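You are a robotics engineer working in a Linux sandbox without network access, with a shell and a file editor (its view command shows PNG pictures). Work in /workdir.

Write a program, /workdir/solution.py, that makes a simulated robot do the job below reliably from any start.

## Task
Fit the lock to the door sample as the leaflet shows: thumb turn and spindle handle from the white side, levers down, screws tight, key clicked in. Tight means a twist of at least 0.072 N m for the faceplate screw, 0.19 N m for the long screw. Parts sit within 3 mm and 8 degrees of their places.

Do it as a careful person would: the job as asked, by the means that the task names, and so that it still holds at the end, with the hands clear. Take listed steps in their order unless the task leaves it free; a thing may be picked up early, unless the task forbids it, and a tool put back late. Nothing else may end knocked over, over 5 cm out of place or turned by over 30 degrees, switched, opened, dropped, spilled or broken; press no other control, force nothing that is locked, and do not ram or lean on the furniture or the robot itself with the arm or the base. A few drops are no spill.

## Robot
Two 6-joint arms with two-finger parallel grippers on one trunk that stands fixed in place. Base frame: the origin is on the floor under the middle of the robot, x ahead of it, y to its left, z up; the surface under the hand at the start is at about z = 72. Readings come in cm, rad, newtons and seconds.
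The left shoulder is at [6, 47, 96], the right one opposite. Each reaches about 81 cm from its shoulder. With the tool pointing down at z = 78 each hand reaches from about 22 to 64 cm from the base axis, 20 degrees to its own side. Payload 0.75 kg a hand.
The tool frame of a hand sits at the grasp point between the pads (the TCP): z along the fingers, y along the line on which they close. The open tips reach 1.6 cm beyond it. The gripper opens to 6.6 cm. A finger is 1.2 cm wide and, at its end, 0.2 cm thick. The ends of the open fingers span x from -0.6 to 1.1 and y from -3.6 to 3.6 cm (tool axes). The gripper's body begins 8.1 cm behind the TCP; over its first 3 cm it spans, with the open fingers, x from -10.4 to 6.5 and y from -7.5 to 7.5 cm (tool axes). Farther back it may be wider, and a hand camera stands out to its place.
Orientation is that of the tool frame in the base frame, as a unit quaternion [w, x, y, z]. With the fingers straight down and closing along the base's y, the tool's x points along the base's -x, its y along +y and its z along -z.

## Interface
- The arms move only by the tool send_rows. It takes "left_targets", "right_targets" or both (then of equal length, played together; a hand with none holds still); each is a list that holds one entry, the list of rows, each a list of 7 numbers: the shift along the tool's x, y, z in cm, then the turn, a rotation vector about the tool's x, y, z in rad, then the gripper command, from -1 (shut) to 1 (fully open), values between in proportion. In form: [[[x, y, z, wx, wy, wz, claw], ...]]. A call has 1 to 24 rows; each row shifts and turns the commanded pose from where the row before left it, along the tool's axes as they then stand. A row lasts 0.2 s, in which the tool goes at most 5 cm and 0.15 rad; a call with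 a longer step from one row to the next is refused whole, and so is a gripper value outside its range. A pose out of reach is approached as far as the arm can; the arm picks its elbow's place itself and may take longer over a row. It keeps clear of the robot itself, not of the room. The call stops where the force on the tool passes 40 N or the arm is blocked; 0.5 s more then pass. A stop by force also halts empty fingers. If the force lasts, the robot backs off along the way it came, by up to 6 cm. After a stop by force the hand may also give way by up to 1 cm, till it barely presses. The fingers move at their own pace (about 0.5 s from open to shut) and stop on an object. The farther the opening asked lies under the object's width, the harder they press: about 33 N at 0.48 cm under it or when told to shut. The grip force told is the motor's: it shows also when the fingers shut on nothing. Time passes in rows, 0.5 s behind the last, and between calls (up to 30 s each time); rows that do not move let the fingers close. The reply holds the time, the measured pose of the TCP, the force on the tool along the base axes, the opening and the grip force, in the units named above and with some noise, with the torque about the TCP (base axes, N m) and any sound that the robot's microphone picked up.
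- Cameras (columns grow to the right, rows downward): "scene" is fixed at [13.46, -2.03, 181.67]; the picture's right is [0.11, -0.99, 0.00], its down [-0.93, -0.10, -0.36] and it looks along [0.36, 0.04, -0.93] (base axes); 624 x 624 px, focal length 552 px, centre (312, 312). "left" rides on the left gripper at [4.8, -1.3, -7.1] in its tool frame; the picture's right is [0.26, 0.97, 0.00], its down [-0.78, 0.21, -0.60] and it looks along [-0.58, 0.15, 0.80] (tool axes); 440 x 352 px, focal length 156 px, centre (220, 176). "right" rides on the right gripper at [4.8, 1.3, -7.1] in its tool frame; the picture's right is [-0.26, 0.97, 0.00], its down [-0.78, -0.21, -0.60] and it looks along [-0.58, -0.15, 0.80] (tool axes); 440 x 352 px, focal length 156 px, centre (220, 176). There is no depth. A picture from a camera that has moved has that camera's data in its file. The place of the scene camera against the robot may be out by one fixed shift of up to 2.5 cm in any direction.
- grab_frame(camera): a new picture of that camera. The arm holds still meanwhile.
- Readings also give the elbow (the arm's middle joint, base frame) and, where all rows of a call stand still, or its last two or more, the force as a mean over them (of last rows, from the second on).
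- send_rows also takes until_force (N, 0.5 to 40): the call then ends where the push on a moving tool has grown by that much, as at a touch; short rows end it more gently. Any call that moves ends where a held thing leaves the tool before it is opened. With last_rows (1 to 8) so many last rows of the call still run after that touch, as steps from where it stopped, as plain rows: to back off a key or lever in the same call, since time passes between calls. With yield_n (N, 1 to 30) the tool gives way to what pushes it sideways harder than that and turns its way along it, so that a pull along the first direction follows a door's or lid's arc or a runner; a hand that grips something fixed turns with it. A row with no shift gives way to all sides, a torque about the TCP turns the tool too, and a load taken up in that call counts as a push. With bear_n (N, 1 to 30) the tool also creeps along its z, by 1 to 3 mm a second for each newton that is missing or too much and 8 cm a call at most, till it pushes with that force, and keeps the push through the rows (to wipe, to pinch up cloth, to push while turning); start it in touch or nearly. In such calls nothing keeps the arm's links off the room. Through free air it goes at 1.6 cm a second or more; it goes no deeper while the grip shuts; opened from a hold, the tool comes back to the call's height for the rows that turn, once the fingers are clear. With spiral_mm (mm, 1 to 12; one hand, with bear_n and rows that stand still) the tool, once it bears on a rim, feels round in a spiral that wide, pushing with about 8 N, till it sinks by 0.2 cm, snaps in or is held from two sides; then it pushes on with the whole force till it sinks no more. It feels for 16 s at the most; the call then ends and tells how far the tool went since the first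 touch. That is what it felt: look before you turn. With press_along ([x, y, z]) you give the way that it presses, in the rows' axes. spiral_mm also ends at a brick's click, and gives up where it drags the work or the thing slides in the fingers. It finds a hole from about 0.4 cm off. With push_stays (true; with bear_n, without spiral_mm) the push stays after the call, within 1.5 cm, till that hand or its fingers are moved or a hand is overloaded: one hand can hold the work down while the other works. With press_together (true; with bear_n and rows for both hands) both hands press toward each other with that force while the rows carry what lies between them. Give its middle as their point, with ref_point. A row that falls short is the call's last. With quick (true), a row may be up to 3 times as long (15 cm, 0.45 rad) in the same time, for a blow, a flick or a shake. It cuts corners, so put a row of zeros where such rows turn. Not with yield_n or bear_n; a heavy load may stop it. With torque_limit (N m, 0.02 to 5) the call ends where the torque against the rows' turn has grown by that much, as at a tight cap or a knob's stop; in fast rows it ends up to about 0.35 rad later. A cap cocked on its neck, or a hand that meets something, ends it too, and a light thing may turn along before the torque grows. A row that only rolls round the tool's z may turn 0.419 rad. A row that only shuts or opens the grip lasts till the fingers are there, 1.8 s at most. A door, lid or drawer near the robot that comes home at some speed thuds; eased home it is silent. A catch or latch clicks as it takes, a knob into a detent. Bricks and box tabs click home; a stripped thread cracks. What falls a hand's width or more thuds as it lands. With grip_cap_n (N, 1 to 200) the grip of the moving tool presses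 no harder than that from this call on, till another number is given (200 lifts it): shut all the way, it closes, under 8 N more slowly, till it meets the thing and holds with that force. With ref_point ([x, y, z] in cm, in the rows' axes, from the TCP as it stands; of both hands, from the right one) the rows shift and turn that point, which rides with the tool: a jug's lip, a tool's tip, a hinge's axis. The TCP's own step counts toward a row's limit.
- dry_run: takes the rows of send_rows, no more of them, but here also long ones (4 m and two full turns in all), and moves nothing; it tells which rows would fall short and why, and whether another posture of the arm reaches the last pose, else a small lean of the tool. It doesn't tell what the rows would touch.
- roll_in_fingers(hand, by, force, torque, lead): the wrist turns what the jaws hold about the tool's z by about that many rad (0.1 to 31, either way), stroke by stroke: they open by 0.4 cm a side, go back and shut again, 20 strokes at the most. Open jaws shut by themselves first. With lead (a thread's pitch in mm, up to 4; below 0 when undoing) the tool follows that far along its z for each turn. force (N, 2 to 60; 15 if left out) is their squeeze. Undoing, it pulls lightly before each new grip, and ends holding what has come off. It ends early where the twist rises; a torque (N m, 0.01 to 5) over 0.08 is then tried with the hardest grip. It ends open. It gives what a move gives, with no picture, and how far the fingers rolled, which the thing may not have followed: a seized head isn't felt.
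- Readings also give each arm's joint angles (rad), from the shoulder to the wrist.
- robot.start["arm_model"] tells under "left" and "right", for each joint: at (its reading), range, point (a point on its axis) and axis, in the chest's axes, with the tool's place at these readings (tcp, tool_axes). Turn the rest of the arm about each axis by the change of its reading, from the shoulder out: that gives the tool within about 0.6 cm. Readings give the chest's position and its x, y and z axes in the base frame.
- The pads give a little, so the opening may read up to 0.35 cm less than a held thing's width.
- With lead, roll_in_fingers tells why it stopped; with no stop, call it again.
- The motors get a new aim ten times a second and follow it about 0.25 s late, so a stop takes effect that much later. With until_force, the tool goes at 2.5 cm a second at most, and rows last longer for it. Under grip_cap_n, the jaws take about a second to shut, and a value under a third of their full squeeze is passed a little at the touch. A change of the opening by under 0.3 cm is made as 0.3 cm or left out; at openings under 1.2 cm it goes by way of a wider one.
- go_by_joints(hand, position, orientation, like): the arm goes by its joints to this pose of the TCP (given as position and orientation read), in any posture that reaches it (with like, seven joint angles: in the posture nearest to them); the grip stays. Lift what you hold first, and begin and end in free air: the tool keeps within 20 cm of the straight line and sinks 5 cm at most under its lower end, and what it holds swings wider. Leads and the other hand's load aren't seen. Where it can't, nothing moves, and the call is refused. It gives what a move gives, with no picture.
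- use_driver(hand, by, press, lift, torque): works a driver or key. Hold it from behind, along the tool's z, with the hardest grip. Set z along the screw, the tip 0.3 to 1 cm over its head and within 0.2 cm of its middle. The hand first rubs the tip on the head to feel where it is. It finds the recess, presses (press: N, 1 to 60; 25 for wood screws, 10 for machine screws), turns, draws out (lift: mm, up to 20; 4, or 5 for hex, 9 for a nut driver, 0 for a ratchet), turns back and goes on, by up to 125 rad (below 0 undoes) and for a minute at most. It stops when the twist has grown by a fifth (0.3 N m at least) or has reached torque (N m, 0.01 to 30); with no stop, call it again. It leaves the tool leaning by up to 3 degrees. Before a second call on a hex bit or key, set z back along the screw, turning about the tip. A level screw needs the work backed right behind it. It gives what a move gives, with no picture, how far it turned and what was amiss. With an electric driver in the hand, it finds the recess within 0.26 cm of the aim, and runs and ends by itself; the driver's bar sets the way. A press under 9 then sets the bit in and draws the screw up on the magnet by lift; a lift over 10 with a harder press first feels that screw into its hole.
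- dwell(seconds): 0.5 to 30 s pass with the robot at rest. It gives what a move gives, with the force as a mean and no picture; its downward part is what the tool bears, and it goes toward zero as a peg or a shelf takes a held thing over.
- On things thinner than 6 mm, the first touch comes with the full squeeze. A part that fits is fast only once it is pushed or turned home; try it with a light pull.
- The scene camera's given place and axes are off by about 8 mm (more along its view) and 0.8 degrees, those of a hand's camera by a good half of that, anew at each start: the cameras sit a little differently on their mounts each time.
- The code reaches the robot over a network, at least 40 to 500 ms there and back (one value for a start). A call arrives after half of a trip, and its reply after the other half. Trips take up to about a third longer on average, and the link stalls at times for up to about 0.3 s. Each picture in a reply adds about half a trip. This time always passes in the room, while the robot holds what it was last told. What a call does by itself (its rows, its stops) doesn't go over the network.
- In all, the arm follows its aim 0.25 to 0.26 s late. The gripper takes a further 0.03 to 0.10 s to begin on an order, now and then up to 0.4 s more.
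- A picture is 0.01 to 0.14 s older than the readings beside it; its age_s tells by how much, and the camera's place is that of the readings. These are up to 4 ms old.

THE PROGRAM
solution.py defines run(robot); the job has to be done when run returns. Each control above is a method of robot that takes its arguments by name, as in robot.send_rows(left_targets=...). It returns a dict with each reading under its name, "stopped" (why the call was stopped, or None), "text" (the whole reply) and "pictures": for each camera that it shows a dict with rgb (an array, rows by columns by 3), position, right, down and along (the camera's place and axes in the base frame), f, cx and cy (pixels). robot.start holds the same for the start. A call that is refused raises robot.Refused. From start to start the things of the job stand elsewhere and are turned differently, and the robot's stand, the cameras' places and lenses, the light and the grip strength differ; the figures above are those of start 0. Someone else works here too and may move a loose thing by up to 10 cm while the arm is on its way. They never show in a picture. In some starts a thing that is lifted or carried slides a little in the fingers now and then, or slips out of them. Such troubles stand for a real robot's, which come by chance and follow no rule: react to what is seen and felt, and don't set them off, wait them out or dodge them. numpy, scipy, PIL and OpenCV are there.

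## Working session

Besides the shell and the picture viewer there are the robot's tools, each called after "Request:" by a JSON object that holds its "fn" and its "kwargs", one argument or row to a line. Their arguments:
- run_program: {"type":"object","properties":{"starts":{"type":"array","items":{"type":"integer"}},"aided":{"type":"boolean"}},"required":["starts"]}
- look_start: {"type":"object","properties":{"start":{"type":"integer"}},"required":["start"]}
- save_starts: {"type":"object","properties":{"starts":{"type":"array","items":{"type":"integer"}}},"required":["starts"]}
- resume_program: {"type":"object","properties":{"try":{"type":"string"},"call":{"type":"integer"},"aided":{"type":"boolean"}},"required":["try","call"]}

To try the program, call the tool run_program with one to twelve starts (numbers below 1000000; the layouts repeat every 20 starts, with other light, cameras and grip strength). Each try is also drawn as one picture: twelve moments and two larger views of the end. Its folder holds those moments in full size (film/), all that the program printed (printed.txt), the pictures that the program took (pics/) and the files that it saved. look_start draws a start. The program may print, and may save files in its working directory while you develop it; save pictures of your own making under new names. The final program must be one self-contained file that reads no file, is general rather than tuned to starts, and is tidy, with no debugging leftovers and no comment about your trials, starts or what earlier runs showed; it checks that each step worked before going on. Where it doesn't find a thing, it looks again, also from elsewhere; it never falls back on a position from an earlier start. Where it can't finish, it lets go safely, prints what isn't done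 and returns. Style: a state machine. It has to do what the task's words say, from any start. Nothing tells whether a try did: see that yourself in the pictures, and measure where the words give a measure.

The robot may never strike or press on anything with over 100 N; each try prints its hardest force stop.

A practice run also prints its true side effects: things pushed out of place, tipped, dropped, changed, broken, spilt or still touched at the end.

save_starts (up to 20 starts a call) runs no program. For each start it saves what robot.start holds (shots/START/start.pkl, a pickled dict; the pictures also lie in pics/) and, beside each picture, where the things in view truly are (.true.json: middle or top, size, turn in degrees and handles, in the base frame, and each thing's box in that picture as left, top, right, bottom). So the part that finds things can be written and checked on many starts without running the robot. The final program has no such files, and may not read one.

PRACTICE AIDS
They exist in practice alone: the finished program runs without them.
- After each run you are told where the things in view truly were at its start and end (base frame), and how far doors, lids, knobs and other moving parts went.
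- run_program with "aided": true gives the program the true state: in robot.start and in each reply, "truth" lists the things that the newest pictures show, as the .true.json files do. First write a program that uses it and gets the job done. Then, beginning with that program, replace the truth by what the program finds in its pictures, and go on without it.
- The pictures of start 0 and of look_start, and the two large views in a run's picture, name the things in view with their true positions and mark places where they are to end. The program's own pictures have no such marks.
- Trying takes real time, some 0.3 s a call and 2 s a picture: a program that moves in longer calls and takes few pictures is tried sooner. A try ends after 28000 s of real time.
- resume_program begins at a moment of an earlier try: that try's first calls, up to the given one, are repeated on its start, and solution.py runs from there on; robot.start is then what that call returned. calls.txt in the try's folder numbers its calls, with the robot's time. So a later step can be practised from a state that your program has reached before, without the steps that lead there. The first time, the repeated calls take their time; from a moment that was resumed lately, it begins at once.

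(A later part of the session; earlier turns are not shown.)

```bash
cd /workdir && cat x0.py && cat e9.py && cat mk.py
```

```text
_call8 = Arm.call
def _c8(self, method, **k):
    before = [a.tool.pose for a in self.scene.arms]
    r = _call8(self, method, **k)
    if k.get('press_together') or DEV.get('trace'):
        c = DEV['course']; who = [f.name for f in traceback.extract_stack() if f.name in ('bear', 'relax', 'rest', 'grip', 'back_off', 'ease_off', 'withdraw')]
        print(' ~c%d %s %s n%d %s miss %s' % (DEV['calls'], self.name[0], '.'.join(who), len(k.get(self.name + '_targets', [[]])[0]), k.get('bear_n', ''), c.miss()),
              *['| %s %s F%s lag%.1f w%.1f' % (a.name[0], fmt(difference(a.tool.pose, b)), a.force.round(0).astype(int), np.linalg.norm(a.command[:3, 3] - a.measured[:3, 3]), a.opening) for a, b in zip(self.scene.arms, before)])
    return r
Arm.call = _c8
_sq8 = Job.squeeze
def _s8(self, course):
    print(' squeeze', course.part.name, *[desc(a.tool.pose) for a in self.scene.arms], *[a.tool.pose[:3, 3] for a in self.scene.arms]); DEV['trace'] = True
    return DEV.get('sq', _sq8)(self, course)
Job.squeeze = _s8
_fl8 = Job.fit_level
def _f8(self, *a):
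    try: return _fl8(self, *a)
    except Trouble as t:
        if DEV.get('once'): brief('TROUBLE', t); raise SystemExit
        raise
    finally: DEV['trace'] = False
Job.fit_level = _f8
def develop(job): pass
def develop(job):
    DEV['stop'] = 'KEY'; DEV['once'] = True; RANDOM.bit_generator.state = np.random.default_rng().bit_generator.state
    if NEAR: job.shift_door(np.array([-9., 0, 0]))
    def sq(self, course):
        arm, still = course.part.bearer, [[[0, 0, 0, 0, 0, 0, -1]] * 5]
        most = min(7.0 / np.linalg.norm(jacobian(a.sense, a.joints)[:3] @ (a.give(a.joints, course.way) - a.give(a.joints))) for a in self.scene.arms)
        for force in np.linspace(0, most, 7)[1:]:
            for hand, way in ((arm.other, -course.way), (arm, course.way)):
                hand.lean(hand.tool.pose, way, force * way)
            if self.scene.snapped: return brief('snapped at', force, most)
        for force in range(12, 26, 2):
            r = arm.call(self.robot.send_rows, left_targets=still, right_targets=still, bear_n=force, press_together=True)
            if r["stopped"]:
                arm.other.rest(); arm.rest(); break
            if self.scene.snapped: break
        brief('together', force, self.scene.snapped, most)
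    DEV['sq'] = sq
_call8 = Arm.call
def _c8(self, method, **k):
    before = [a.tool.pose for a in self.scene.arms]
    r = _call8(self, method, **k)
    if k.get('press_together') or DEV.get('trace'):
        c = DEV['course']; who = [f.name for f in traceback.extract_stack() if f.name in ('bear', 'relax', 'rest', 'grip', 'back_off', 'ease_off', 'withdraw')]
        print(' ~c%d %s %s n%d %s miss %s' % (DEV['calls'], self.name[0], '.'.join(who), len(k.get(self.name + '_targets', [[]])[0]), k.get('bear_n', ''), c.miss()),
              *['| %s %s F%s lag%.1f w%.1f' % (a.name[0], fmt(difference(a.tool.pose, b)), a.force.round(0).astype(int), np.linalg.norm(a.command[:3, 3] - a.measured[:3, 3]), a.opening) for a, b in zip(self.scene.arms, before)])
    return r
Arm.call = _c8
_sq8 = Job.squeeze
def _s8(self, course):
    print(' squeeze', course.part.name, *[desc(a.tool.pose) for a in self.scene.arms], *[a.tool.pose[:3, 3] for a in self.scene.arms]); DEV['trace'] = True
    return DEV.get('sq', _sq8)(self, course)
Job.squeeze = _s8
_fl8 = Job.fit_level
def _f8(self, *a):
    try: return _fl8(self, *a)
    except Trouble as t:
        if DEV.get('once'): brief('TROUBLE', t); raise SystemExit
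        raise
    finally: DEV['trace'] = False
Job.fit_level = _f8
def develop(job): pass
import sys,glob,base64,pickle,re
# mk.py [exp.py] [runs/NNN/ck_name.pkl ...]  -> solution.py ; no args -> final build
src=''.join(open(f).read() for f in sorted(glob.glob('/workdir/src/*.py')))
if len(sys.argv)>1:
    res={}
    for p in sys.argv[2:]:
        if '/' not in p: r,s,n=p.split(':'); p='runs/%03d_start%s/ck_%s.pkl'%(int(r),s,n)
        run,name=re.match(r'(.*)/ck_(.*)\.pkl',p).groups()
        l=[l for l in open(run+'/full.txt') if l.startswith('== '+name+' ')][-1]; print(run,l.strip())
        res[float(re.search(r't=([\d.]+)',l).group(1))]=base64.b64encode(open(p,'rb').read()).decode()
    src+=open('/workdir/hooks.py').read()+'\n\n'+open('/workdir/e0.py').read()+open(sys.argv[1]).read()+'\nRESUME='+repr(res)+'\n'
compile(src,'solution.py','exec'); open('/workdir/solution.py','w').write(src)
```

```bash
cd /workdir && cat src/55_kinematics.py src/58_arm.py
```

```text
# ----------------------------------------------------------------------------
# Kinematics of one arm, for whole arrays of postures at once.
# ----------------------------------------------------------------------------

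UPPER_ARM, FOREARM, HAND = np.array([6.0, 0.0, 30.0]), 30.0, 19.98
TOOL_AXES = np.array([[0, 0, 1.0], [0, 1, 0], [-1, 0, 0]])
LOWEST = np.array([-2.9, -1.6, 0.34, -2.95, -1.74, -2.95])
HIGHEST = np.array([2.9, 1.21, 2.75, 2.95, 1.9, 2.95])


def spin(axis, angles):
    """Rotations about one of the three axes."""
    result = np.zeros(np.shape(angles) + (3, 3))
    i, j = (axis + 1) % 3, (axis + 2) % 3
    result[..., axis, axis] = 1
    result[..., i, i] = result[..., j, j] = np.cos(angles)
    result[..., j, i] = np.sin(angles)
    result[..., i, j] = -result[..., j, i]
    return result


def chain(sense, joints):
    """Tool pose against the shoulder, and each joint's axis and pivot. The left arm's sense is -1."""
    waist, shoulder, elbow, roll, pitch, twist = np.moveaxis(np.asarray(joints, float), -1, 0)
    base = spin(2, sense * waist)
    upper = base @ spin(1, shoulder)
    fore = upper @ spin(1, elbow - np.pi / 2) @ spin(0, sense * roll)
    hand = fore @ spin(1, pitch) @ spin(0, sense * twist)
    bend = upper @ UPPER_ARM
    wrist = bend + FOREARM * fore[..., 0]
    tool = np.zeros(base.shape[:-2] + (4, 4))
    tool[..., :3, :3], tool[..., :3, 3], tool[..., 3, 3] = hand @ TOOL_AXES, wrist + HAND * hand[..., 0], 1
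    pivots = np.stack([0 * bend, 0 * bend, bend, wrist, wrist, wrist], -2)
    return tool, np.stack([sense * base[..., 2], base[..., 1], base[..., 1],
                           sense * fore[..., 0], fore[..., 1], sense * hand[..., 0]], -2), pivots


def jacobian(sense, joints):
    tool, directions, pivots = chain(sense, joints)
    return np.vstack([np.cross(directions, tool[:3, 3] - pivots).T, directions.T])


def postures(sense, tool):
    """The two sets of joint angles, wrist bent either way, for tool poses; NaN where out of reach."""
    x, y, z = np.moveaxis(tool[..., :3, 3] - HAND * tool[..., :3, 2], -1, 0)
    upper, lean = np.linalg.norm(UPPER_ARM), np.arctan2(UPPER_ARM[0], UPPER_ARM[2])
    cosine = (x * x + y * y + z * z - upper ** 2 - FOREARM ** 2) / (2 * upper * FOREARM)
    bend = np.arccos(np.where(np.abs(cosine) <= 1, cosine, np.nan))
    rise = np.arctan2(z, np.hypot(x, y)) + np.arctan2(FOREARM * np.sin(bend), upper + FOREARM * np.cos(bend))
    waist, shoulder, elbow = np.arctan2(y, x), np.pi / 2 - lean - rise, bend + lean
    fore = spin(2, waist) @ spin(1, shoulder + elbow - np.pi / 2)
    wrist = np.swapaxes(fore, -1, -2) @ tool[..., :3, :3] @ TOOL_AXES.T
    return np.array([np.stack([sense * waist, shoulder, elbow,
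                               sense * np.arctan2(way * wrist[..., 1, 0], -way * wrist[..., 2, 0]),
                               way * np.arccos(np.clip(wrist[..., 0, 0], -1, 1)),
                               sense * np.arctan2(way * wrist[..., 0, 1], way * wrist[..., 0, 2])], -1)
                     for way in (1, -1)])


def leeway(joints):
    """How far the joints are from their nearest limit; below zero beyond it or out of reach."""
    return np.nan_to_num(np.minimum(joints - LOWEST, HIGHEST - joints).min(-1), nan=-1.0)


def ease(joints):
    """A merit for postures that are far from the limits, the straight wrist and a twisted forearm."""
    return (8 * np.minimum(leeway(joints), 0.35) + 4 * np.minimum(np.abs(joints[..., 4]), 0.4)
            - 0.15 * np.abs(joints[..., 3]) - 0.1 * np.abs(joints[..., 5]))


def gaps(centres, radii, solids):
    """The least gap between sets of balls and the solids."""
    sets = centres.reshape(-1, *centres.shape[-2:]).astype(np.float32)
    result = np.full(len(sets), np.inf)
    if solids:
        frames = np.array([solid[0] for solid in solids], np.float32)
        halves = np.array([solid[1] for solid in solids], np.float32).T[..., None]
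        across = frames[:, :3, :3].transpose(2, 0, 1)
        middles = (across * frames[:, :3, 3]).sum(2, keepdims=True)
        count = 1500 // sets.shape[1] + 1
        for first in range(0, len(sets), count):
            batch = sets[first:first + count]
            beyond = np.abs(across @ batch.reshape(-1, 3).T - middles) - halves
            distance = np.sqrt((np.maximum(beyond, 0) ** 2).sum(0)) + np.minimum(beyond.max(0), 0)
            result[first:first + count] = (distance.min(0).reshape(batch.shape[:2]) - radii).min(1)
    return result.reshape(centres.shape[:-2])


# ----------------------------------------------------------------------------
# One arm: its calibration, its ways through free air and its closed-loop moves.
# ----------------------------------------------------------------------------

class Trouble(Exception):
    """A step did not go as planned."""


class Links(Frame):
    """The chain from shoulder to tool; its error is each joint's offset from its reading."""

    def __init__(self, scene, base, sense):
        super().__init__(scene, base, np.eye(4), np.eye(6) * (1.8 * DEG) ** 2)
        self.sense, self.readings, self.offsets = sense, np.zeros(6), np.zeros(6)

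    def own_effect(self):
        return jacobian(self.sense, self.readings + self.offsets)

    def correct(self, step):
        self.offsets = self.offsets + step
        self.local = chain(self.sense, self.readings + self.offsets)[0]


class Friction:
    """Learns by how much each joint's aim must lead it: sag + way * drag."""
    SCATTER = np.array([0.9, 1.5, 2.2, 3, 2.5, 4]) * 1e-3
    SAG_DOUBT, DRAG_DOUBT = np.array([1, 7, 6, 8, 6, 5]) * 1e-3, np.array([0.6, 2.5, 1.2, 1, 1, 1]) * 1e-3

    def __init__(self):
        self.sag = np.array([0, -13, -3, 0, 0, 0]) * 1e-3
        self.usual = np.array([2.3, 14.5, 7, 2.5, 3, 2]) * 1e-3
        self.drag, self.covariance = self.usual, np.zeros((6, 2, 2))
        self.forget(1.0)

    def forget(self, share):
        self.drag = self.drag + share * (self.usual - self.drag)
        self.covariance *= 1 - share
        self.covariance[:, 0, 0] += share * self.SAG_DOUBT ** 2
        self.covariance[:, 1, 1] += share * self.DRAG_DOUBT ** 2

    def lead(self, ways):
        return self.sag + ways * self.drag

    def learn(self, lags, moved, ways):
        """A joint that moved shows its lead; one that stuck shows only that it needs more."""
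        short = np.clip(1.5e-3 - moved * ways, 0, 2.5e-3)
        pattern = np.column_stack([np.ones(6), ways]) * (ways != 0)[:, None]
        cross = np.einsum("jab,jb->ja", self.covariance, pattern)
        sigma = np.sqrt((cross * pattern).sum(1) + self.SCATTER ** 2)
        excess = np.clip((ways * (lags - self.lead(ways)) - short) / sigma, -3, 3)
        beyond = np.sqrt(2 / np.pi) / erfcx(excess / np.sqrt(2))
        surprise, told = np.where(short > 0, [beyond, beyond * (beyond - excess)], [excess, np.ones(6)])
        gain = cross / sigma[:, None]
        self.sag = self.sag + gain[:, 0] * surprise * ways
        self.drag = np.clip(self.drag + gain[:, 1] * surprise * ways, 0.3 * self.usual, 1.6 * self.usual)
        self.covariance -= told[:, None, None] * gain[:, :, None] * gain[:, None]


class Arm:
    STIFFNESS = np.array([43, 265, 227, 30, 100, 10.0])    # N m / rad
    LEVERS = np.array([60, 55, 40, 14, 22, 10.0])          # about how far the hand goes per rad
    WEIGHTS = np.array([8.0, 8.0, 3.5])                    # N, as if they hung at the elbow, the wrist and the tool
    SHOULDER_LIFTS = 10.2                                  # N m
    SLACK = doubt(0.07, 0.15, lever=(0, 0, 10))            # what the calibration cannot explain
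    SUBSETS = [np.flatnonzero(mask >> np.arange(6) & 1) for mask in range(64)]
    FIXTURES = [(pose((-1, 0, 41)), np.array([18.5, 70, 41.5]), False)]

    def __init__(self, robot, scene, name):
        self.robot, self.scene, self.name = robot, scene, name
        self.sense = -1 if name == "left" else 1
        self.shoulder = pose((6, -47 * self.sense, 96))
        self.base = Frame(scene, None, self.shoulder, doubt(0.4, 0.5))
        self.links = Links(scene, self.base, self.sense)
        self.tool = Frame(scene, self.links, np.eye(4), self.SLACK)
        self.friction, self.claw, self.load, self.backing = Friction(), 1.0, None, None
        self.read(robot.start)
        self.command, self.aim, self.target = self.measured, self.joints, self.joints
        self.ways = np.zeros(6)
        data = robot.start["pictures"][name]
        view = pose(data["position"], axes(data["along"], data["right"]))
        self.camera = Frame(scene, self.tool, inverse(self.measured) @ view, doubt(0.4, 0.4))
        self.lens = data
        scene.arms.append(self)

    @property
    def other(self):
        return next(arm for arm in self.scene.arms if arm is not self)

    @property
    def joints(self):
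        return self.links.readings

    @property
    def holds(self):
        return self.opening > max(self.load.taken["width"] - 0.6, 0.08)

    # Readings

    def read(self, reply):
        w, x, y, z = reply[self.name + "_orientation"]
        self.measured = pose(reply[self.name + "_position"], Rotation.from_quat([x, y, z, w]).as_matrix())
        self.opening = reply[self.name + "_grip_width"]
        joints = np.delete(reply[self.name + "_joint angles"], 2)
        trust = np.repeat([0.12, 0.7], 3)
        miss = trust * difference(self.measured, self.shoulder @ chain(self.sense, joints)[0])
        effect = trust[:, None] * jacobian(self.sense, joints)
        joints = joints + np.linalg.solve(effect.T @ effect + np.eye(6), effect.T @ miss)
        way = np.abs(joints - self.joints).sum()
        self.links.readings = joints
        self.links.correct(0)
        if way > 0.004:
            self.fade(np.exp(-way / 0.8))
            self.friction.forget(min(0.3 * way + way ** 2, 1.0))

    def fade(self, kept):
        """What was learnt of the slack holds only near the posture where it was seen."""
        slot, covariance = self.tool.slot, self.scene.covariance
        covariance[slot] *= kept
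        covariance[:, slot] *= kept
        covariance[slot, slot] += (1 - kept ** 2) * self.SLACK
        self.tool.local = between(np.eye(4), self.tool.local, kept)

    def call(self, method, **arguments):
        reply = method(**arguments)
        for arm in self.scene.arms:
            arm.read(reply)
        return self.listen(reply)

    def listen(self, reply):
        for sound in re.findall(r"\b(click|snap|pop)", reply["text"]):
            self.scene.clicks += sound != "pop"
            if sound != "click":
                self.scene.snapped = sound == "snap"
        return reply

    def look(self):
        return self.masked(self.listen(self.robot.grab_frame(camera=self.name))["pictures"][self.name])

    def masked(self, data):
        picture = Picture(data, self.camera.pose)
        for side in (-1, 1):
            picture.cover(place(self.tool.pose, finger_hull(self.opening, side)), 2)
        return picture

    # Postures

    def solve(self, tools):
        """Both sets of joint readings at which the tool truly has these poses."""
        return postures(self.sense, inverse(self.base.pose) @ tools @ inverse(self.tool.local)) - self.links.offsets

    def nearest(self, tool, joints):
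        options = self.solve(tool)
        options[:, 3::2] = (options[:, 3::2] - joints[3::2] + np.pi) % (2 * np.pi) + joints[3::2] - np.pi
        return options[np.argmin(np.nan_to_num(np.abs(options - joints).sum(1)))]

    def balls(self, joints, opening=None, laden=True):
        """Centres and radii of balls that fill out the arm and its load."""
        tool, _, pivots = chain(self.sense, joints + self.links.offsets)
        shares = np.linspace(0, 1, 6)[:, None]
        centres = [hands(tool, self.opening if opening is None else opening),
                   pivots[..., 2:3, :] * (1 - shares) + pivots[..., 3:4, :] * shares]
        radii = [HAND_RADII, np.full(6, 4.0)]
        if laden and self.load is not None:
            balls = self.load.shape.balls(self.load.local)
            centres.append(place(tool, balls[:, :3]))
            radii.append(balls[:, 3])
        return place(self.base.pose, np.concatenate(centres, -2)), np.concatenate(radii)

    def solids(self):
        centres, radii = self.balls(self.joints, laden=False)
        return [(pose(centre, self.tool.pose[:3, :3]), np.full(3, 0.75 * radius), False)
                for centre, radius in zip(centres, radii)]

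    def span(self, point):
        return np.linalg.norm(flat(point - self.shoulder[:3, 3]), axis=-1)

    def clearance(self, joints, without=(), opening=None, laden=True, alone=False, coming=()):
        """The least gap that the arm leaves in each posture to the bench, the things and the other arm,
        also in the postures that this is coming to."""
        centres, radii = self.balls(joints, opening, laden)
        gap = np.minimum(gaps(centres, radii, self.scene.solids([self.load, *without]) + self.FIXTURES),
                         (centres[..., 2] - radii).min(-1) - self.scene.floor)
        if alone:
            return gap
        for posture in (self.other.joints, *coming):
            others, their_radii = self.other.balls(posture, laden=False)
            apart = (cdist(centres.reshape(-1, 3), others) - their_radii).min(1).reshape(centres.shape[:-1])
            gap = np.minimum(gap, (apart - radii).min(-1) - 0.5)
        return gap

    def route(self, goal, tilt=180, margin=2.5):
        """Postures that lead to a goal through free air, with the load tilted by no more than asked."""
        start = self.joints
        ends = np.array([start, goal])
        allowed = np.minimum(self.clearance(ends) - 0.3, margin)
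        if leeway(goal) < -0.1 or allowed[1] < -1:
            raise Trouble(f"something is in the {self.name} arm's way")
        up = chain(self.sense, start)[0][2, :3]

        def clear(joints):
            away = np.abs((joints[:, None] - ends) * self.LEVERS).sum(2)
            upright = chain(self.sense, joints)[0][:, 2, :3] @ up >= np.cos(min(tilt, 180) * DEG) - 1e-9
            return upright & (self.clearance(joints) > np.minimum((allowed + 0.08 * away).min(1), margin))

        def free(a, b):
            return clear(np.linspace(a, b, int(np.abs((b - a) * self.LEVERS).sum() / 2.5) + 3)).all()

        if free(start, goal):
            return [goal]
        samples = start + np.clip(RANDOM.uniform(-0.3, 1.3, (500, 1)), 0, 1) * (goal - start)
        scatter, upward = [0.3, 0.3, 0.4, 0.4, 0.4, 0.4], [0, -0.6, 0.1, 0, 0.2, 0]
        samples += RANDOM.uniform(0, 1, (500, 1)) * (RANDOM.normal(size=(500, 6)) * scatter + upward)
        samples = samples[leeway(samples) > 0]
        nodes = np.vstack([ends, samples[clear(samples)][:120]])
        lengths, checked = cdist(nodes * self.LEVERS, nodes * self.LEVERS) ** 1.2 + 8, set()
        for _ in range(600):
            distances, before = dijkstra(lengths, indices=0, return_predecessors=True)
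            if np.isinf(distances[1]):
                break
            path = [1]
            while path[0]:
                path.insert(0, before[path[0]])
            for a, b in zip(path, path[1:]):
                if (a, b) not in checked and not free(nodes[a], nodes[b]):
                    lengths[a, b] = lengths[b, a] = 0
                    break
                checked.add((a, b))
            else:
                return list(nodes[path[1:]])
        return None

    def vantage(self, points, direction, distance, coming=()):
        """A posture from which the camera sees the points from about that direction and distance."""
        count, middle = 3000, np.mean(points, 0)
        picture = self.masked(self.lens)
        wander = np.linspace(0, 1, count)[:, None]
        views = unit(unit(direction) + 0.45 * wander * RANDOM.normal(size=(count, 3)))
        ranges = distance * (1 + wander * RANDOM.uniform(size=(count, 1)))
        sides = unit(np.cross(views, RANDOM.normal(size=(count, 3))))
        cameras = np.tile(np.eye(4), (count, 1, 1))
        aside = spin(1, RANDOM.normal(size=count) * 0.2) @ spin(0, RANDOM.uniform(-0.65, -0.2, count))
        cameras[:, :3, :3] = np.stack([sides, np.cross(views, sides), views], 2) @ aside
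        cameras[:, :3, 3] = middle - views * ranges
        local = (points - cameras[:, None, :3, 3]) @ cameras[:, :3, :3]
        pixels = picture.centre + picture.f * local[..., :2] / np.maximum(local[..., 2:], 0.1)
        shown = np.mean([picture.shows(pixels + [0, shift], 15) for shift in (0, 15)], (0, 2))
        joints = self.solve(cameras @ inverse(self.camera.local))
        cost = (8 * (1 - shown) + 3 * np.linalg.norm(views - unit(direction), axis=1) + 2 * ranges[:, 0] / distance
                + 0.008 * np.abs((joints - self.joints) * self.LEVERS).sum(-1) + 0.15 * np.abs(joints[..., 3]))
        cost[(leeway(joints) < 0.03) | (np.abs(joints[..., 4]) < 0.2)] = np.inf
        cost, joints, free = cost.ravel(), joints.reshape(-1, 6), []
        order = np.argsort(cost)[:np.isfinite(cost).sum()]
        while len(order) and len(free) < 25:
            free += list(order[:200][self.clearance(joints[order[:200]], coming=coming) > 2.2][:25])
            order = order[200:]
        if not free:
            raise Trouble(f"the {self.name} arm finds no place to look from")
        solids = self.other.solids()
        return joints[min(free, key=lambda i: cost[i] + 8 * hidden(cameras[i % count, :3, 3], points, solids).mean())]

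    # Moves

    def rows_to(self, aims, pace):
        """Rows that lead the aim through these joint angles, easing off at both ends unless the arm lags far."""
        path, marks = np.array([self.aim, *aims]), [0.0]
        for start, end in zip(path, path[1:]):
            tools = chain(self.sense, np.linspace(start, end, 5))[0]
            motion = np.array([difference(b, a) for a, b in zip(tools, tools[1:])])
            marks.append(marks[-1] + max(4 * np.linalg.norm(motion[:, :3], axis=1).max(), 1e-3,
                                         4 * np.linalg.norm(motion[:, 3:], axis=1).max() / 0.03,
                                         np.abs(end - start).max() / 0.035))
        stops, lag = [0.0], np.abs((self.aim - self.joints) * self.LEVERS).max()
        while stops[-1] < marks[-1]:
            done, left = stops[-1], marks[-1] - stops[-1]
            eased = max(min(0.5 + 0.7 * done, 0.15 + 0.55 * left), lag - 4.5)
            stops.append(min(done + min(pace, eased), marks[-1]))
        stops = sorted({*stops[1:], *np.array(marks[1:])[np.diff(marks) > 2 * pace]})
        aims = np.column_stack([np.interp(stops, marks, angles) for angles in path.T])
        rows = []
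        for tool in self.shoulder @ chain(self.sense, self.spare_shoulder(aims))[0]:
            change = inverse(self.command) @ tool
            shift, twist = change[:3, 3].round(2), turn_vector(change[:3, :3]).round(4)
            self.command = self.command @ pose(shift, turn(twist))
            rows.append([*shift.tolist(), *twist.tolist(), self.claw])
        self.aim = path[-1]
        return rows

    def spare_shoulder(self, aims):
        """Far out and laden, the shoulder's motor is near its limit and only creeps up; it gets more rows there."""
        tools, _, pivots = chain(self.sense, aims)
        weights = self.WEIGHTS + (0, 0, 0 if self.load is None else self.load.weight)
        torques = np.linalg.norm(flat(weights @ np.hstack([pivots[:, 2:4], tools[:, None, :3, 3]])), axis=1) / 100
        starts = np.vstack([self.aim, aims[:-1]])
        counts = 2 + (torques > self.SHOULDER_LIFTS) * np.maximum(starts - aims, 0)[:, 1] / 0.003
        return np.vstack([np.linspace(start, end, int(count))[1:] for start, end, count in zip(starts, aims, counts)])

    def send(self, rows):
        for first in range(0, len(rows), 24):
            reply = self.call(self.robot.send_rows, **{self.name + "_targets": [rows[first:first + 24]]})
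            if reply["stopped"] or "out of reach" in reply["text"]:
                self.rest()
                if reply["stopped"]:
                    raise Trouble(reply["stopped"])
                return

    def rest(self):
        """Sets the aim to where the arm is; so it is known again after a move that was cut short."""
        self.target, self.ways = self.joints, np.zeros(6)
        self.aim = self.joints + self.friction.sag + self.give(self.joints)
        self.command = self.shoulder @ chain(self.sense, self.aim)[0]
        x, y, z, w = Rotation.from_matrix(self.command[:3, :3]).as_quat().tolist()
        goal = dict(hand=self.name, position=self.command[:3, 3].tolist(), orientation=[w, x, y, z],
                    like=np.insert(self.aim, 2, 0).tolist())
        try:
            self.call(self.robot.go_by_joints, **goal)
        except self.robot.Refused:
            self.other.relax()
            self.call(self.robot.go_by_joints, **goal)

    def give(self, joints, force=np.zeros(3)):
        """How far the soft joints yield when the tool bears its load and pushes with a force."""
        effect = jacobian(self.sense, joints)
        torques = force @ effect[:3]
        if self.load is not None:
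            lever = chain(self.sense, joints)[0][:3, :3] @ place(self.load.local, self.load.centre)
            torques = torques + self.load.weight * (carry(lever) @ effect)[2]
        return torques / 100 / self.STIFFNESS

    def follow(self, targets, pace=4.0, force=np.zeros(3), free=True):
        """Leads the joints through these readings, the tool pushing with a force."""
        before, aims = self.joints, []
        for target in targets:
            step = target - self.target
            self.ways = np.where(np.abs(step) > 0.004 * np.abs(step).max(), np.sign(step), self.ways)
            is_long = np.abs(step * self.LEVERS).sum() > 5
            for stop in ([target - 0.98 * step, target] if is_long else [target]):
                aims.append(stop + self.friction.lead(self.ways) + self.give(stop, force))
            self.target = target
        self.send(self.rows_to(aims, pace))
        if free:
            self.friction.learn(self.aim - self.joints - self.give(self.joints), self.joints - before, self.ways)

    def travel(self, goal, pace=4.0, tilt=180):
        for _ in range(4):
            route = self.route(goal, tilt) or self.route(goal, 2 * tilt) or self.route(goal, margin=1.5)
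            if route is None:
                break
            self.follow(route, pace)
            if np.abs(self.joints - goal).max() < 0.1:
                return
            self.rest()
        raise Trouble(f"the {self.name} arm finds no free way")

    def track(self, tools):
        """The joint readings along tool poses, going on from the last target."""
        targets = [self.target]
        for tool in tools:
            targets.append(self.nearest(tool, targets[-1]))
            if leeway(targets[-1]) < -0.04:
                raise Trouble(f"the {self.name} arm cannot reach that far")
        return targets[1:]

    def line(self, goal, pace=1.5, free=True):
        """Moves the tool straight to a pose."""
        start, self.target = self.tool.pose, self.joints
        step = difference(goal, start)
        count = int(max(np.linalg.norm(step[:3]), 25 * np.linalg.norm(step[3:])) / pace) + 1
        self.follow(self.track([between(start, goal, (i + 1) / count) for i in range(count)]), free=free)

    def settle(self, goal, tolerance, tries=10, free=True):
        """Brings the tool to a pose within a covariance, each time by the joints that spoil the least."""
        weight = np.linalg.cholesky(np.linalg.inv(tolerance)).T
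        for _ in range(tries):
            miss = weight @ difference(goal, self.tool.pose)
            if np.linalg.norm(miss) < 1:
                return True
            effect = weight @ self.tool.effect()[:, self.links.slot]
            noise = ((effect * Friction.SCATTER) ** 2).sum(0)
            options = []
            for subset in self.SUBSETS[1:]:
                part, step = effect[:, subset], np.zeros(6)
                step[subset] = np.linalg.solve(part.T @ part + 200 * np.eye(len(subset)), part.T @ miss)
                options.append((((miss - effect @ step) ** 2).sum() + noise[subset].sum(), step))
            step = min(options, key=lambda option: option[0])[1]
            self.target, self.ways = self.joints, np.zeros(6)
            self.follow([self.joints + step], free=free)
        return np.linalg.norm(weight @ difference(goal, self.tool.pose)) < 1

    def lean(self, goal, way, force=np.zeros(3)):
        """Aims the tool at a pose that it nears along a way, to push with a force there.
        On a level way, a joint that has run on too far is led back."""
        before, target = self.track([shifted(goal, -0.1 * way), goal])
        astray = (np.abs(target - self.joints) * self.LEVERS > 0.2) & (abs(way[2]) < 0.5)
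        self.target = np.where(astray, self.joints, before)
        self.follow([target], force=force, free=False)

    def haul(self, goal, limit, stride=0.8, force=np.zeros(3)):
        """Moves the tool straight to a pose against a load, by a force up to a limit; returns the way left."""
        way = unit(goal[:3, 3] - self.tool.pose[:3, 3])
        for _ in range(70):
            left = way @ difference(goal, self.tool.pose)[:3]
            if left < 0.15 or force @ way > limit:
                break
            stop = shifted(goal, -way * max(left - stride, 0))
            self.lean(stop, way, force)
            miss = difference(stop, self.tool.pose)[:3]
            force = force + 1.5 * miss + 1.5 * way * np.clip(miss @ way / min(left, stride), -1, 1)
        return left

    def back_off(self, way=3.5):
        self.line(self.tool.pose @ pose(-way * Z))

    def relax(self, force=np.zeros(3)):
        """Leaves the tool where it is, pushing with no more than a force."""
        self.target, self.ways = self.joints, np.zeros(6)
        self.follow([self.joints], pace=1.5, force=force, free=False)

    def grip(self, opening):
        self.claw = float(np.clip(opening / 3.3 - 1, -1, 1))
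        self.send([[0, 0, 0, 0, 0, 0, self.claw]] * 2)
        return self.opening
```

```bash
cd /workdir && cat src/80_steps.py src/90_machine.py
```

```text
# ----------------------------------------------------------------------------
# The steps of the job.
# ----------------------------------------------------------------------------

FREE_REACH, LADEN_REACH, WRIST_REACH = 74.5, 68.0, 58.5     # level distances from a shoulder
DOOR_HOLDS = 6.5                                            # a push that does not slide the door sample
PAYLOAD = 7.0
SPINDLE_SEAT = pose((SPINDLE_X, PLATE_FACE, HOLE_HEIGHT))


class Job(Inserting):
    def __init__(self, robot):
        super().__init__(robot)
        self.door_place = None      # where the door sample stood at first

    # Where the door sample stands

    def site_costs(self, shifts, purpose):
        """What speaks against each shift of the door sample, above all for the part that is to go in next:
        the arms' reach, and things that stand in the way of its base or of the hanging levers."""
        door, solids = self.door.pose, self.scene.solids([self.door, *self.door.borne])

        def beyond(arm, point, reach):
            return np.maximum(arm.span(place(door, point) + shifts) - reach, 0)

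        def hindrance(arm, way):
            lever = place(door, [(SPINDLE_X, -y * arm.sense, 3.4) for y in PLATE_FACE + NECK + np.arange(way + 1)])
            return (5 * np.maximum(0.8 - gaps(lever + shifts[:, None], TUBE, solids), 0)
                    + beyond(arm, (SPINDLE_X, -22.6 * arm.sense, 0), WRIST_REACH))

        laden = [beyond(arm, PILOT_X * X, LADEN_REACH) for arm in (self.left, self.right)]
        screws = (beyond(self.right, PILOT_X * X, FREE_REACH) + np.min(laden, 0)
                  + beyond(self.left, 0 * X, LADEN_REACH - 2))
        spindle, socket = hindrance(self.left, 11), hindrance(self.right, 5)
        needs = {self.lock: 4 * screws + 2 * (laden[1] > 1.5) + 4 * np.minimum(spindle + socket, 1),
                 self.spindle: 20 * spindle + 4 * np.minimum(socket, 1), self.socket: 20 * socket}
        base = place(door, lattice((-14.5, -8.5), (14.5, 8.5), 1) + 0.4 * Z)
        rim = np.vstack([base[0], base[-1], base[:, 0], base[:, -1]])
        room = np.array([gaps(rim + share * shifts[:, None], 0, solids) for share in np.linspace(0, 1, 6)])
        length = np.linalg.norm(shifts, axis=1)
        return (needs[purpose] + 3 * (length > 0) + 0.3 * length + 0.3 * np.abs(shifts[:, 1])
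                + 1000 * (room.min(0) < np.minimum(room[0] - 0.1, 1)) + 2 * np.maximum(2.5 - room[-1], 0))

    def site_door(self, purpose):
        """Slides the door sample to where there is reach and room to put a part in."""
        if self.door_place is None:
            self.door_place = self.door.pose[:3, 3]
        for _ in range(3):
            shifts = lattice((-16, -8), (16, 8), 1).reshape(-1, 3)
            away = self.door.pose[:3, 3] + shifts - self.door_place
            shifts = shifts[(np.abs(away[:, :2] - (-5.5, 0)) < (10, 8.5)).all(1) | ~shifts.any(1)]
            shift = shifts[self.site_costs(shifts, purpose).argmin()]
            if not shift.any():
                return
            self.shift_door(shift)

    def return_door(self):
        for _ in range(3):
            away = flat(self.door_place - self.door.pose[:3, 3])
            if np.linalg.norm(away) < 3.8:
                return
            self.shift_door(away - 2 * unit(away))
        raise Trouble("the door sample is not back in its place")

    def shift_door(self, shift):
        """The arm whose soft waist has less to bear slides the door sample, and takes some of its weight meanwhile."""
        door, way, options = self.door, unit(shift), []
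        for arm in self.scene.arms:
            places = [shifted(door.pose, shift + 6 * way), door.pose]
            merits, joints = rate(arm, door, door.grasps, places, without=door.borne)
            merits = np.minimum(merits, rate(arm, door, door.grasps, [door.pose])[0])
            points = place(door.pose, door.grasps["pose"][:, :3, 3])
            merits -= (0.3 * np.abs(np.cross(points - arm.shoulder[:3, 3], way)[:, 2])
                       + (0.1 + abs(way[1])) * np.abs(door.grasps["pose"][:, 0, 3]))
            options += [(merits[choice], arm, door.grasps[choice], joints[choice, -1]) for choice in best_of(merits, 1)]
        if not options:
            raise Trouble("the hands find no way to shift the door sample")
        _, arm, grasp, standoff = max(options, key=lambda option: option[0])
        self.park(arm.other)
        self.take(arm, door, grasp, standoff)
        with door.trying(grasp):
            arm.haul(shifted(arm.tool.pose, shift), 25, force=3 * way + PAYLOAD * Z)
        arm.rest()
        self.release_door(arm)
        self.find_door()

    def release_door(self, arm):
        self.let_go(arm)
        self.note(self.door, upright(self.door.pose), 0.4, 3)
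        self.park(arm)

    # The lock and its screws

    def fit_lock(self):
        arm, lock = self.left, self.lock
        course = Course(lock, self.door, [pose(DOOR_TOP * Z)], -Z, (0, 0, -7.4), 7.1, hover=3.5)
        self.door.shape = door_shape(lock_in=course.engaged)
        self.fetch(arm, course, lift=6, tilt=20)
        eyes = self.oversee(course, 17)
        self.enter(course, eyes, 0.6)
        if not self.slide(course, 0.6, longest=1.2):
            raise Trouble("the lock sticks in its mortise")
        self.door.shape = door_shape(lock_in=True)
        for radius in (0.15, 0.2, 0.25, 0.3, 0.3):
            self.bear(course, 0.3, 2)
            self.stir(course, radius, 3)
            self.let_go(arm, self.door)
            self.door.loosen(lying(self.door.pose, 0.1, 0.4))
            lock.reset(self.door, pose((DOOR_TOP + 0.15) * Z), doubt([0.1, 0.1, 0.15], [1, 0.6, 0.5]))
            if lock in self.see([arm, *eyes], self.door, lock) and course.short + 11 * abs(lock.local[2, 0]) < 0.19:
                self.scene.tie(lock, self.door, course.place(0), doubt([0.1, 0.08, 0.02], [0.5, 0.1, 0.3]))
                return
            self.take(arm, lock, lock.taken, arm.joints)
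        raise Trouble("the faceplate does not lie flush")

    def set_screw(self, screw, x):
        arm, length = self.right, screw.shape.length
        seats = spun(pose((x, 0, DOOR_TOP + PROUD + 0.2)))
        course = Course(screw, self.door, seats, -Z, -length * Z, length - PROUD - 0.2, hover=2)
        self.fetch(arm, course, lift=length - 0.5, tilt=60)
        eyes = self.oversee(course, 11)
        for _ in range(6):
            self.enter(course, eyes, 0.4)
            if arm.haul(course.tool(0), 1.5, stride=0.6) < 0.5:
                break
            self.draw_out(course)
        else:
            raise Trouble(f"the {screw.name} does not go in")
        self.let_go(arm, self.door)
        screw.reset(self.door, pose((x, 0, DOOR_TOP + PROUD)), doubt(0.03, [1, 1, 0]))
        self.confirm(screw, [arm, *eyes])

    def drive(self, screw):
        """Sets the bit on a screw and bears on it, which starts the motor, until the clutch clicks.
        The screw is tight if it has sunk by then, or if the clutch clicks again on a second go."""
        arm, clicks = self.driver.bearer or self.right, 0
        if arm.span(screw.pose[:3, 3]) > max(LADEN_REACH, arm.other.span(screw.pose[:3, 3])) + 1.5:
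            arm = arm.other
        course = Course(self.driver, screw, spun(np.eye(4)), -Z, (0, 0, 0), 0, hover=3)
        self.fetch(arm, course, lift=8, tilt=25)
        eyes = self.oversee(course, 12)
        self.glance(course, eyes)
        for _ in range(10):
            self.creep(course, eyes, 0.25)
            for depth in (0.5, 0.75, 1.0, 1.25):
                if course.short < 0.4 - depth:
                    arm.follow(arm.track([course.tool(-depth)]), pace=0.06, free=False)
            if course.astray < 0.13:
                if self.press(course, (2, 4, 7, 10, 13) + (16,) * 8) and not self.press(course, (16, 16)):
                    clicks += 1
                    if screw.local[2, 3] + course.short < DOOR_TOP + PROUD - 0.3 or clicks > 1:
                        break
                screw.loosen(doubt([0, 0, 0.25], 0))
                self.driver.loosen(0.2 * self.driver.play)
        else:
            raise Trouble(f"the {screw.name} is not tight")
        self.draw_bit(course)
        screw.reset(self.door, pose((*screw.local[:2, 3], DOOR_TOP + 0.4)), doubt(0.03, [1, 1, 0]))

    def find_block(self, arm):
        """The hand that bears the driver sees only what is under it, so it goes all round the block's place."""
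        block, was, tool = self.block, self.block.pose, arm.tool.pose
        options = [(0.55, was)]
        for angle in np.arange(0, 360, 72) + RANDOM.uniform(0, 72):
            lookout = shifted(tool, 2 * Z + 2 * flat(tool[:3, 2]) + 6.5 * turn(Z * angle * DEG) @ X)
            with suppress(Trouble):
                arm.travel(arm.nearest(lookout, arm.joints), pace=3, tilt=25)
            views = {arm: arm.look()}
            for shift in lattice((-9, -9), (9, 9), 3).reshape(-1, 3):
                block.reset(None, shifted(was, shift), lying(was, 1.5, 8))
                fit = self.scene.fit(views, block)[0]
                options.append((fit.proof, upright(fit.poses[0])))
        where = max(options, key=lambda option: option[0])[1]
        block.reset(None, where, lying(was, 0.5, 3))
        if where is was:
            raise Trouble("the tool block is nowhere to be seen")

    def stow_driver(self):
        arm = self.right
        seats = [pose(0.6 * Z, turn(Z * angle * DEG)) for angle in (0, -9, 9, -18, 18)]
        course = Course(self.driver, self.block, seats, -Z, (0, 0, 0), 6.4)
        self.fetch(arm, course, lift=8, tilt=25)
        if not course.engaged and not any(self.see([arm], self.block) for _ in range(2)):
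            self.find_block(arm)
            self.fetch(arm, course, lift=8, tilt=25)
        self.enter(course, [], 0.6)
        self.slide(course, 0.2, longest=1.2)
        if course.short > 1.5:
            raise Trouble("the driver sticks in its block")
        self.let_go(arm)
        self.driver.loosen(doubt(0.15, 1.5))
        if not self.see([arm], self.driver):
            self.examine(self.driver, [arm])

    # The parts that go in from the sides

    def fit_level(self, arm, course, lift, distance, back):
        """Puts a part in along a level way and presses it home, if need be while the other hand holds `back`."""
        part = course.part
        self.fetch(arm, course, lift)
        self.scene.snapped &= course.engaged
        eyes = self.oversee(course, distance)
        self.enter(course, eyes, 0.55)
        if back is self.spindle or not self.send_home(course, eyes, DOOR_HOLDS):
            self.brace(arm.other, back, part.pose[:3, 3])
            self.send_home(course, [], 11 if back is self.door else 6)
        if back is self.spindle and self.scene.snapped:
            back.reset(self.door, SPINDLE_SEAT, doubt([0.04, 0.15, 0.04], 1.5))
        if not course.is_home(0.25):
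            raise Trouble(f"the {part.name} does not go home")
        self.let_go(arm, self.door)
        if arm.other.backing is not None:
            self.withdraw(arm.other)
        self.door.loosen(lying(self.door.pose, 0.2, 0.7))
        part.reset(self.door, inverse(self.door.pose) @ course.place(0.05), doubt([0.04, 0.2, 0.04], 1.5))
        self.confirm(part, [arm, *eyes])
        if not course.is_home(0.3):
            raise Trouble(f"the {part.name} has not stayed home")

    def fit_cylinder(self):
        course = Course(self.cylinder, self.door, [pose((CYLINDER_X, -0.1, HOLE_HEIGHT))], -Y, (-0.8, -3, 0), 6.02)
        self.fit_level(self.left, course, 3, 14, self.door)

    def fit_spindle(self):
        course = Course(self.spindle, self.door, [SPINDLE_SEAT], -Y, -SPINDLE * Y, SPINDLE)
        self.fit_level(self.left, course, 6, 14, self.door)
        self.spindle.play = doubt([0.03, 0.5, 0.03], [2, 1, 2])

    def fit_socket(self):
        seat = pose(-2 * PLATE_FACE * Y, turn(np.pi * Z))
        course = Course(self.socket, self.spindle, [seat], Y, (0, 0, 0), 1.76, snaps=True)
        self.fit_level(self.right, course, 6, 12, self.spindle)

    def fit_key(self):
        course = Course(self.key, self.cylinder, [pose(-3 * Y)], Y, 2.6 * Y, 2.6, snaps=True)
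        self.fit_level(self.right, course, 3, 10, self.cylinder)

    # After trouble

    def recover(self):
        """Brings both arms to rest and clear of things, and finds out anew what they hold."""
        for arm in self.scene.arms:
            arm.rest()
            arm.links.loosen(np.eye(6) * (0.3 * DEG) ** 2)
        for arm in self.scene.arms:
            if arm.load is self.door:
                self.release_door(arm)
            elif arm.load is not None and arm.opening < 0.08:
                self.lose(arm)
        for arm in self.free_arms:
            with suppress(Trouble):
                if arm.claw == -1 or arm.clearance(arm.joints) < 1.5:
                    self.withdraw(arm)
            self.park(arm)
        for arm in self.scene.arms:
            if arm.load is not None:
                self.draw_out(self.course)
                arm.load.mishaps += 1
                is_found = any(self.regain(arm) for _ in range(2))
                is_awkward = arm.load.mishaps > 2 and arm.load.weight < 2
                if (is_awkward or not is_found) and not self.course.engaged:
                    self.park(arm.other)
                    self.lay_down(arm)
        if self.scene.floor == BENCH:
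            self.find_door()

    def lose(self, arm):
        """The load has left the fingers: it has either sunk into its hole or fallen somewhere."""
        part, course = arm.load, self.course
        part.known, arm.load = course.engaged, None
        part.hand_to(self.door if course.engaged and part is not self.driver else None)
        if course.engaged and course.way[2] < -0.5:
            part.local = shifted(part.local, -course.short * Z)

    def give_up(self):
        """Leaves nothing in the hands, and the tool and the door sample in their places if it can."""
        troubles = Trouble, self.robot.Refused, np.linalg.LinAlgError
        with suppress(*troubles):
            self.recover()
            if self.driver.bearer is not None:
                self.stow_driver()
        for arm in self.scene.arms:
            with suppress(*troubles):
                self.unload(arm)
        with suppress(*troubles):
            if self.door_place is not None and len(self.free_arms) == 2:
                self.return_door()
        for arm in self.scene.arms:
            with suppress(*troubles):
                self.unload(arm)

    def unload(self, arm):
        if arm.load is not None and (arm.load is self.door or self.course.engaged):
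            self.let_go(arm)
        elif arm.load is not None:
            self.lay_down(arm)
        self.park(arm)

    def clear_hands(self):
        for arm in self.scene.arms:
            self.park(arm)


# ----------------------------------------------------------------------------
# The state machine.
# ----------------------------------------------------------------------------

class State(Enum):
    FIND_DOOR = "find the door sample"
    FIND_THINGS = "find the parts and the driver"
    DOOR_IN_REACH = "slide the door sample within reach"
    LOCK = "put the lock into its mortise"
    SET_NEAR = "set the near faceplate screw"
    SET_FAR = "set the far faceplate screw"
    DRIVE_FAR = "tighten the far faceplate screw"
    DRIVE_NEAR = "tighten the near faceplate screw"
    STOW = "put the driver back"
    CYLINDER = "put the cylinder in from the white side"
    SET_LONG = "set the long screw"
    DRIVE_LONG = "tighten the long screw"
    STOW_AGAIN = "put the driver back for good"
    ROOM_FOR_SPINDLE = "make room for the spindle handle"
    SPINDLE = "put the spindle handle in from the white side"
    ROOM_FOR_SOCKET = "make room for the socket handle"
    SOCKET = "snap the socket handle on"
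    KEY = "click the key in"
    DOOR_BACK = "slide the door sample back"
    CLEAR = "take the hands clear"
    RECOVER = "recover from trouble"
    GIVE_UP = "let go safely"
    END = "end"


ATTEMPTS = 7


def steps(job):
    """The working states in their order, each with its action. An action raises Trouble unless it has worked."""
    near, far, long = job.screws
    return {
        State.FIND_DOOR: job.find_door,
        State.FIND_THINGS: job.find_things,
        State.DOOR_IN_REACH: lambda: job.site_door(job.lock),
        State.LOCK: job.fit_lock,
        State.SET_NEAR: lambda: job.set_screw(near, -PILOT_X),
        State.SET_FAR: lambda: job.set_screw(far, PILOT_X),
        State.DRIVE_FAR: lambda: job.drive(far),
        State.DRIVE_NEAR: lambda: job.drive(near),
        State.STOW: job.stow_driver,
        State.CYLINDER: job.fit_cylinder,
        State.SET_LONG: lambda: job.set_screw(long, LONG_SCREW_X),
        State.DRIVE_LONG: lambda: job.drive(long),
        State.STOW_AGAIN: job.stow_driver,
        State.ROOM_FOR_SPINDLE: lambda: job.site_door(job.spindle),
        State.SPINDLE: job.fit_spindle,
        State.ROOM_FOR_SOCKET: lambda: job.site_door(job.socket),
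        State.SOCKET: job.fit_socket,
        State.KEY: job.fit_key,
        State.DOOR_BACK: job.return_door,
        State.CLEAR: job.clear_hands,
    }


def run(robot):
    job = Job(robot)
    actions = {**steps(job), State.RECOVER: job.recover}
    pending, failures = list(steps(job)), 0
    state = pending[0]
    while state is not State.END:
        if state is State.GIVE_UP:
            job.give_up()
            print("Not done:", "; ".join(step.value for step in pending))
            return
        try:
            actions[state]()
        except (Trouble, robot.Refused, np.linalg.LinAlgError) as trouble:
            print(f"Could not {state.value}: {trouble}")
            failures += 1
            state = State.RECOVER if failures < ATTEMPTS else State.GIVE_UP
        else:
            if state is not State.RECOVER:
                pending, failures = pending[1:], 0
            state = pending[0] if pending else State.END
    print("The lock is fitted.")
```

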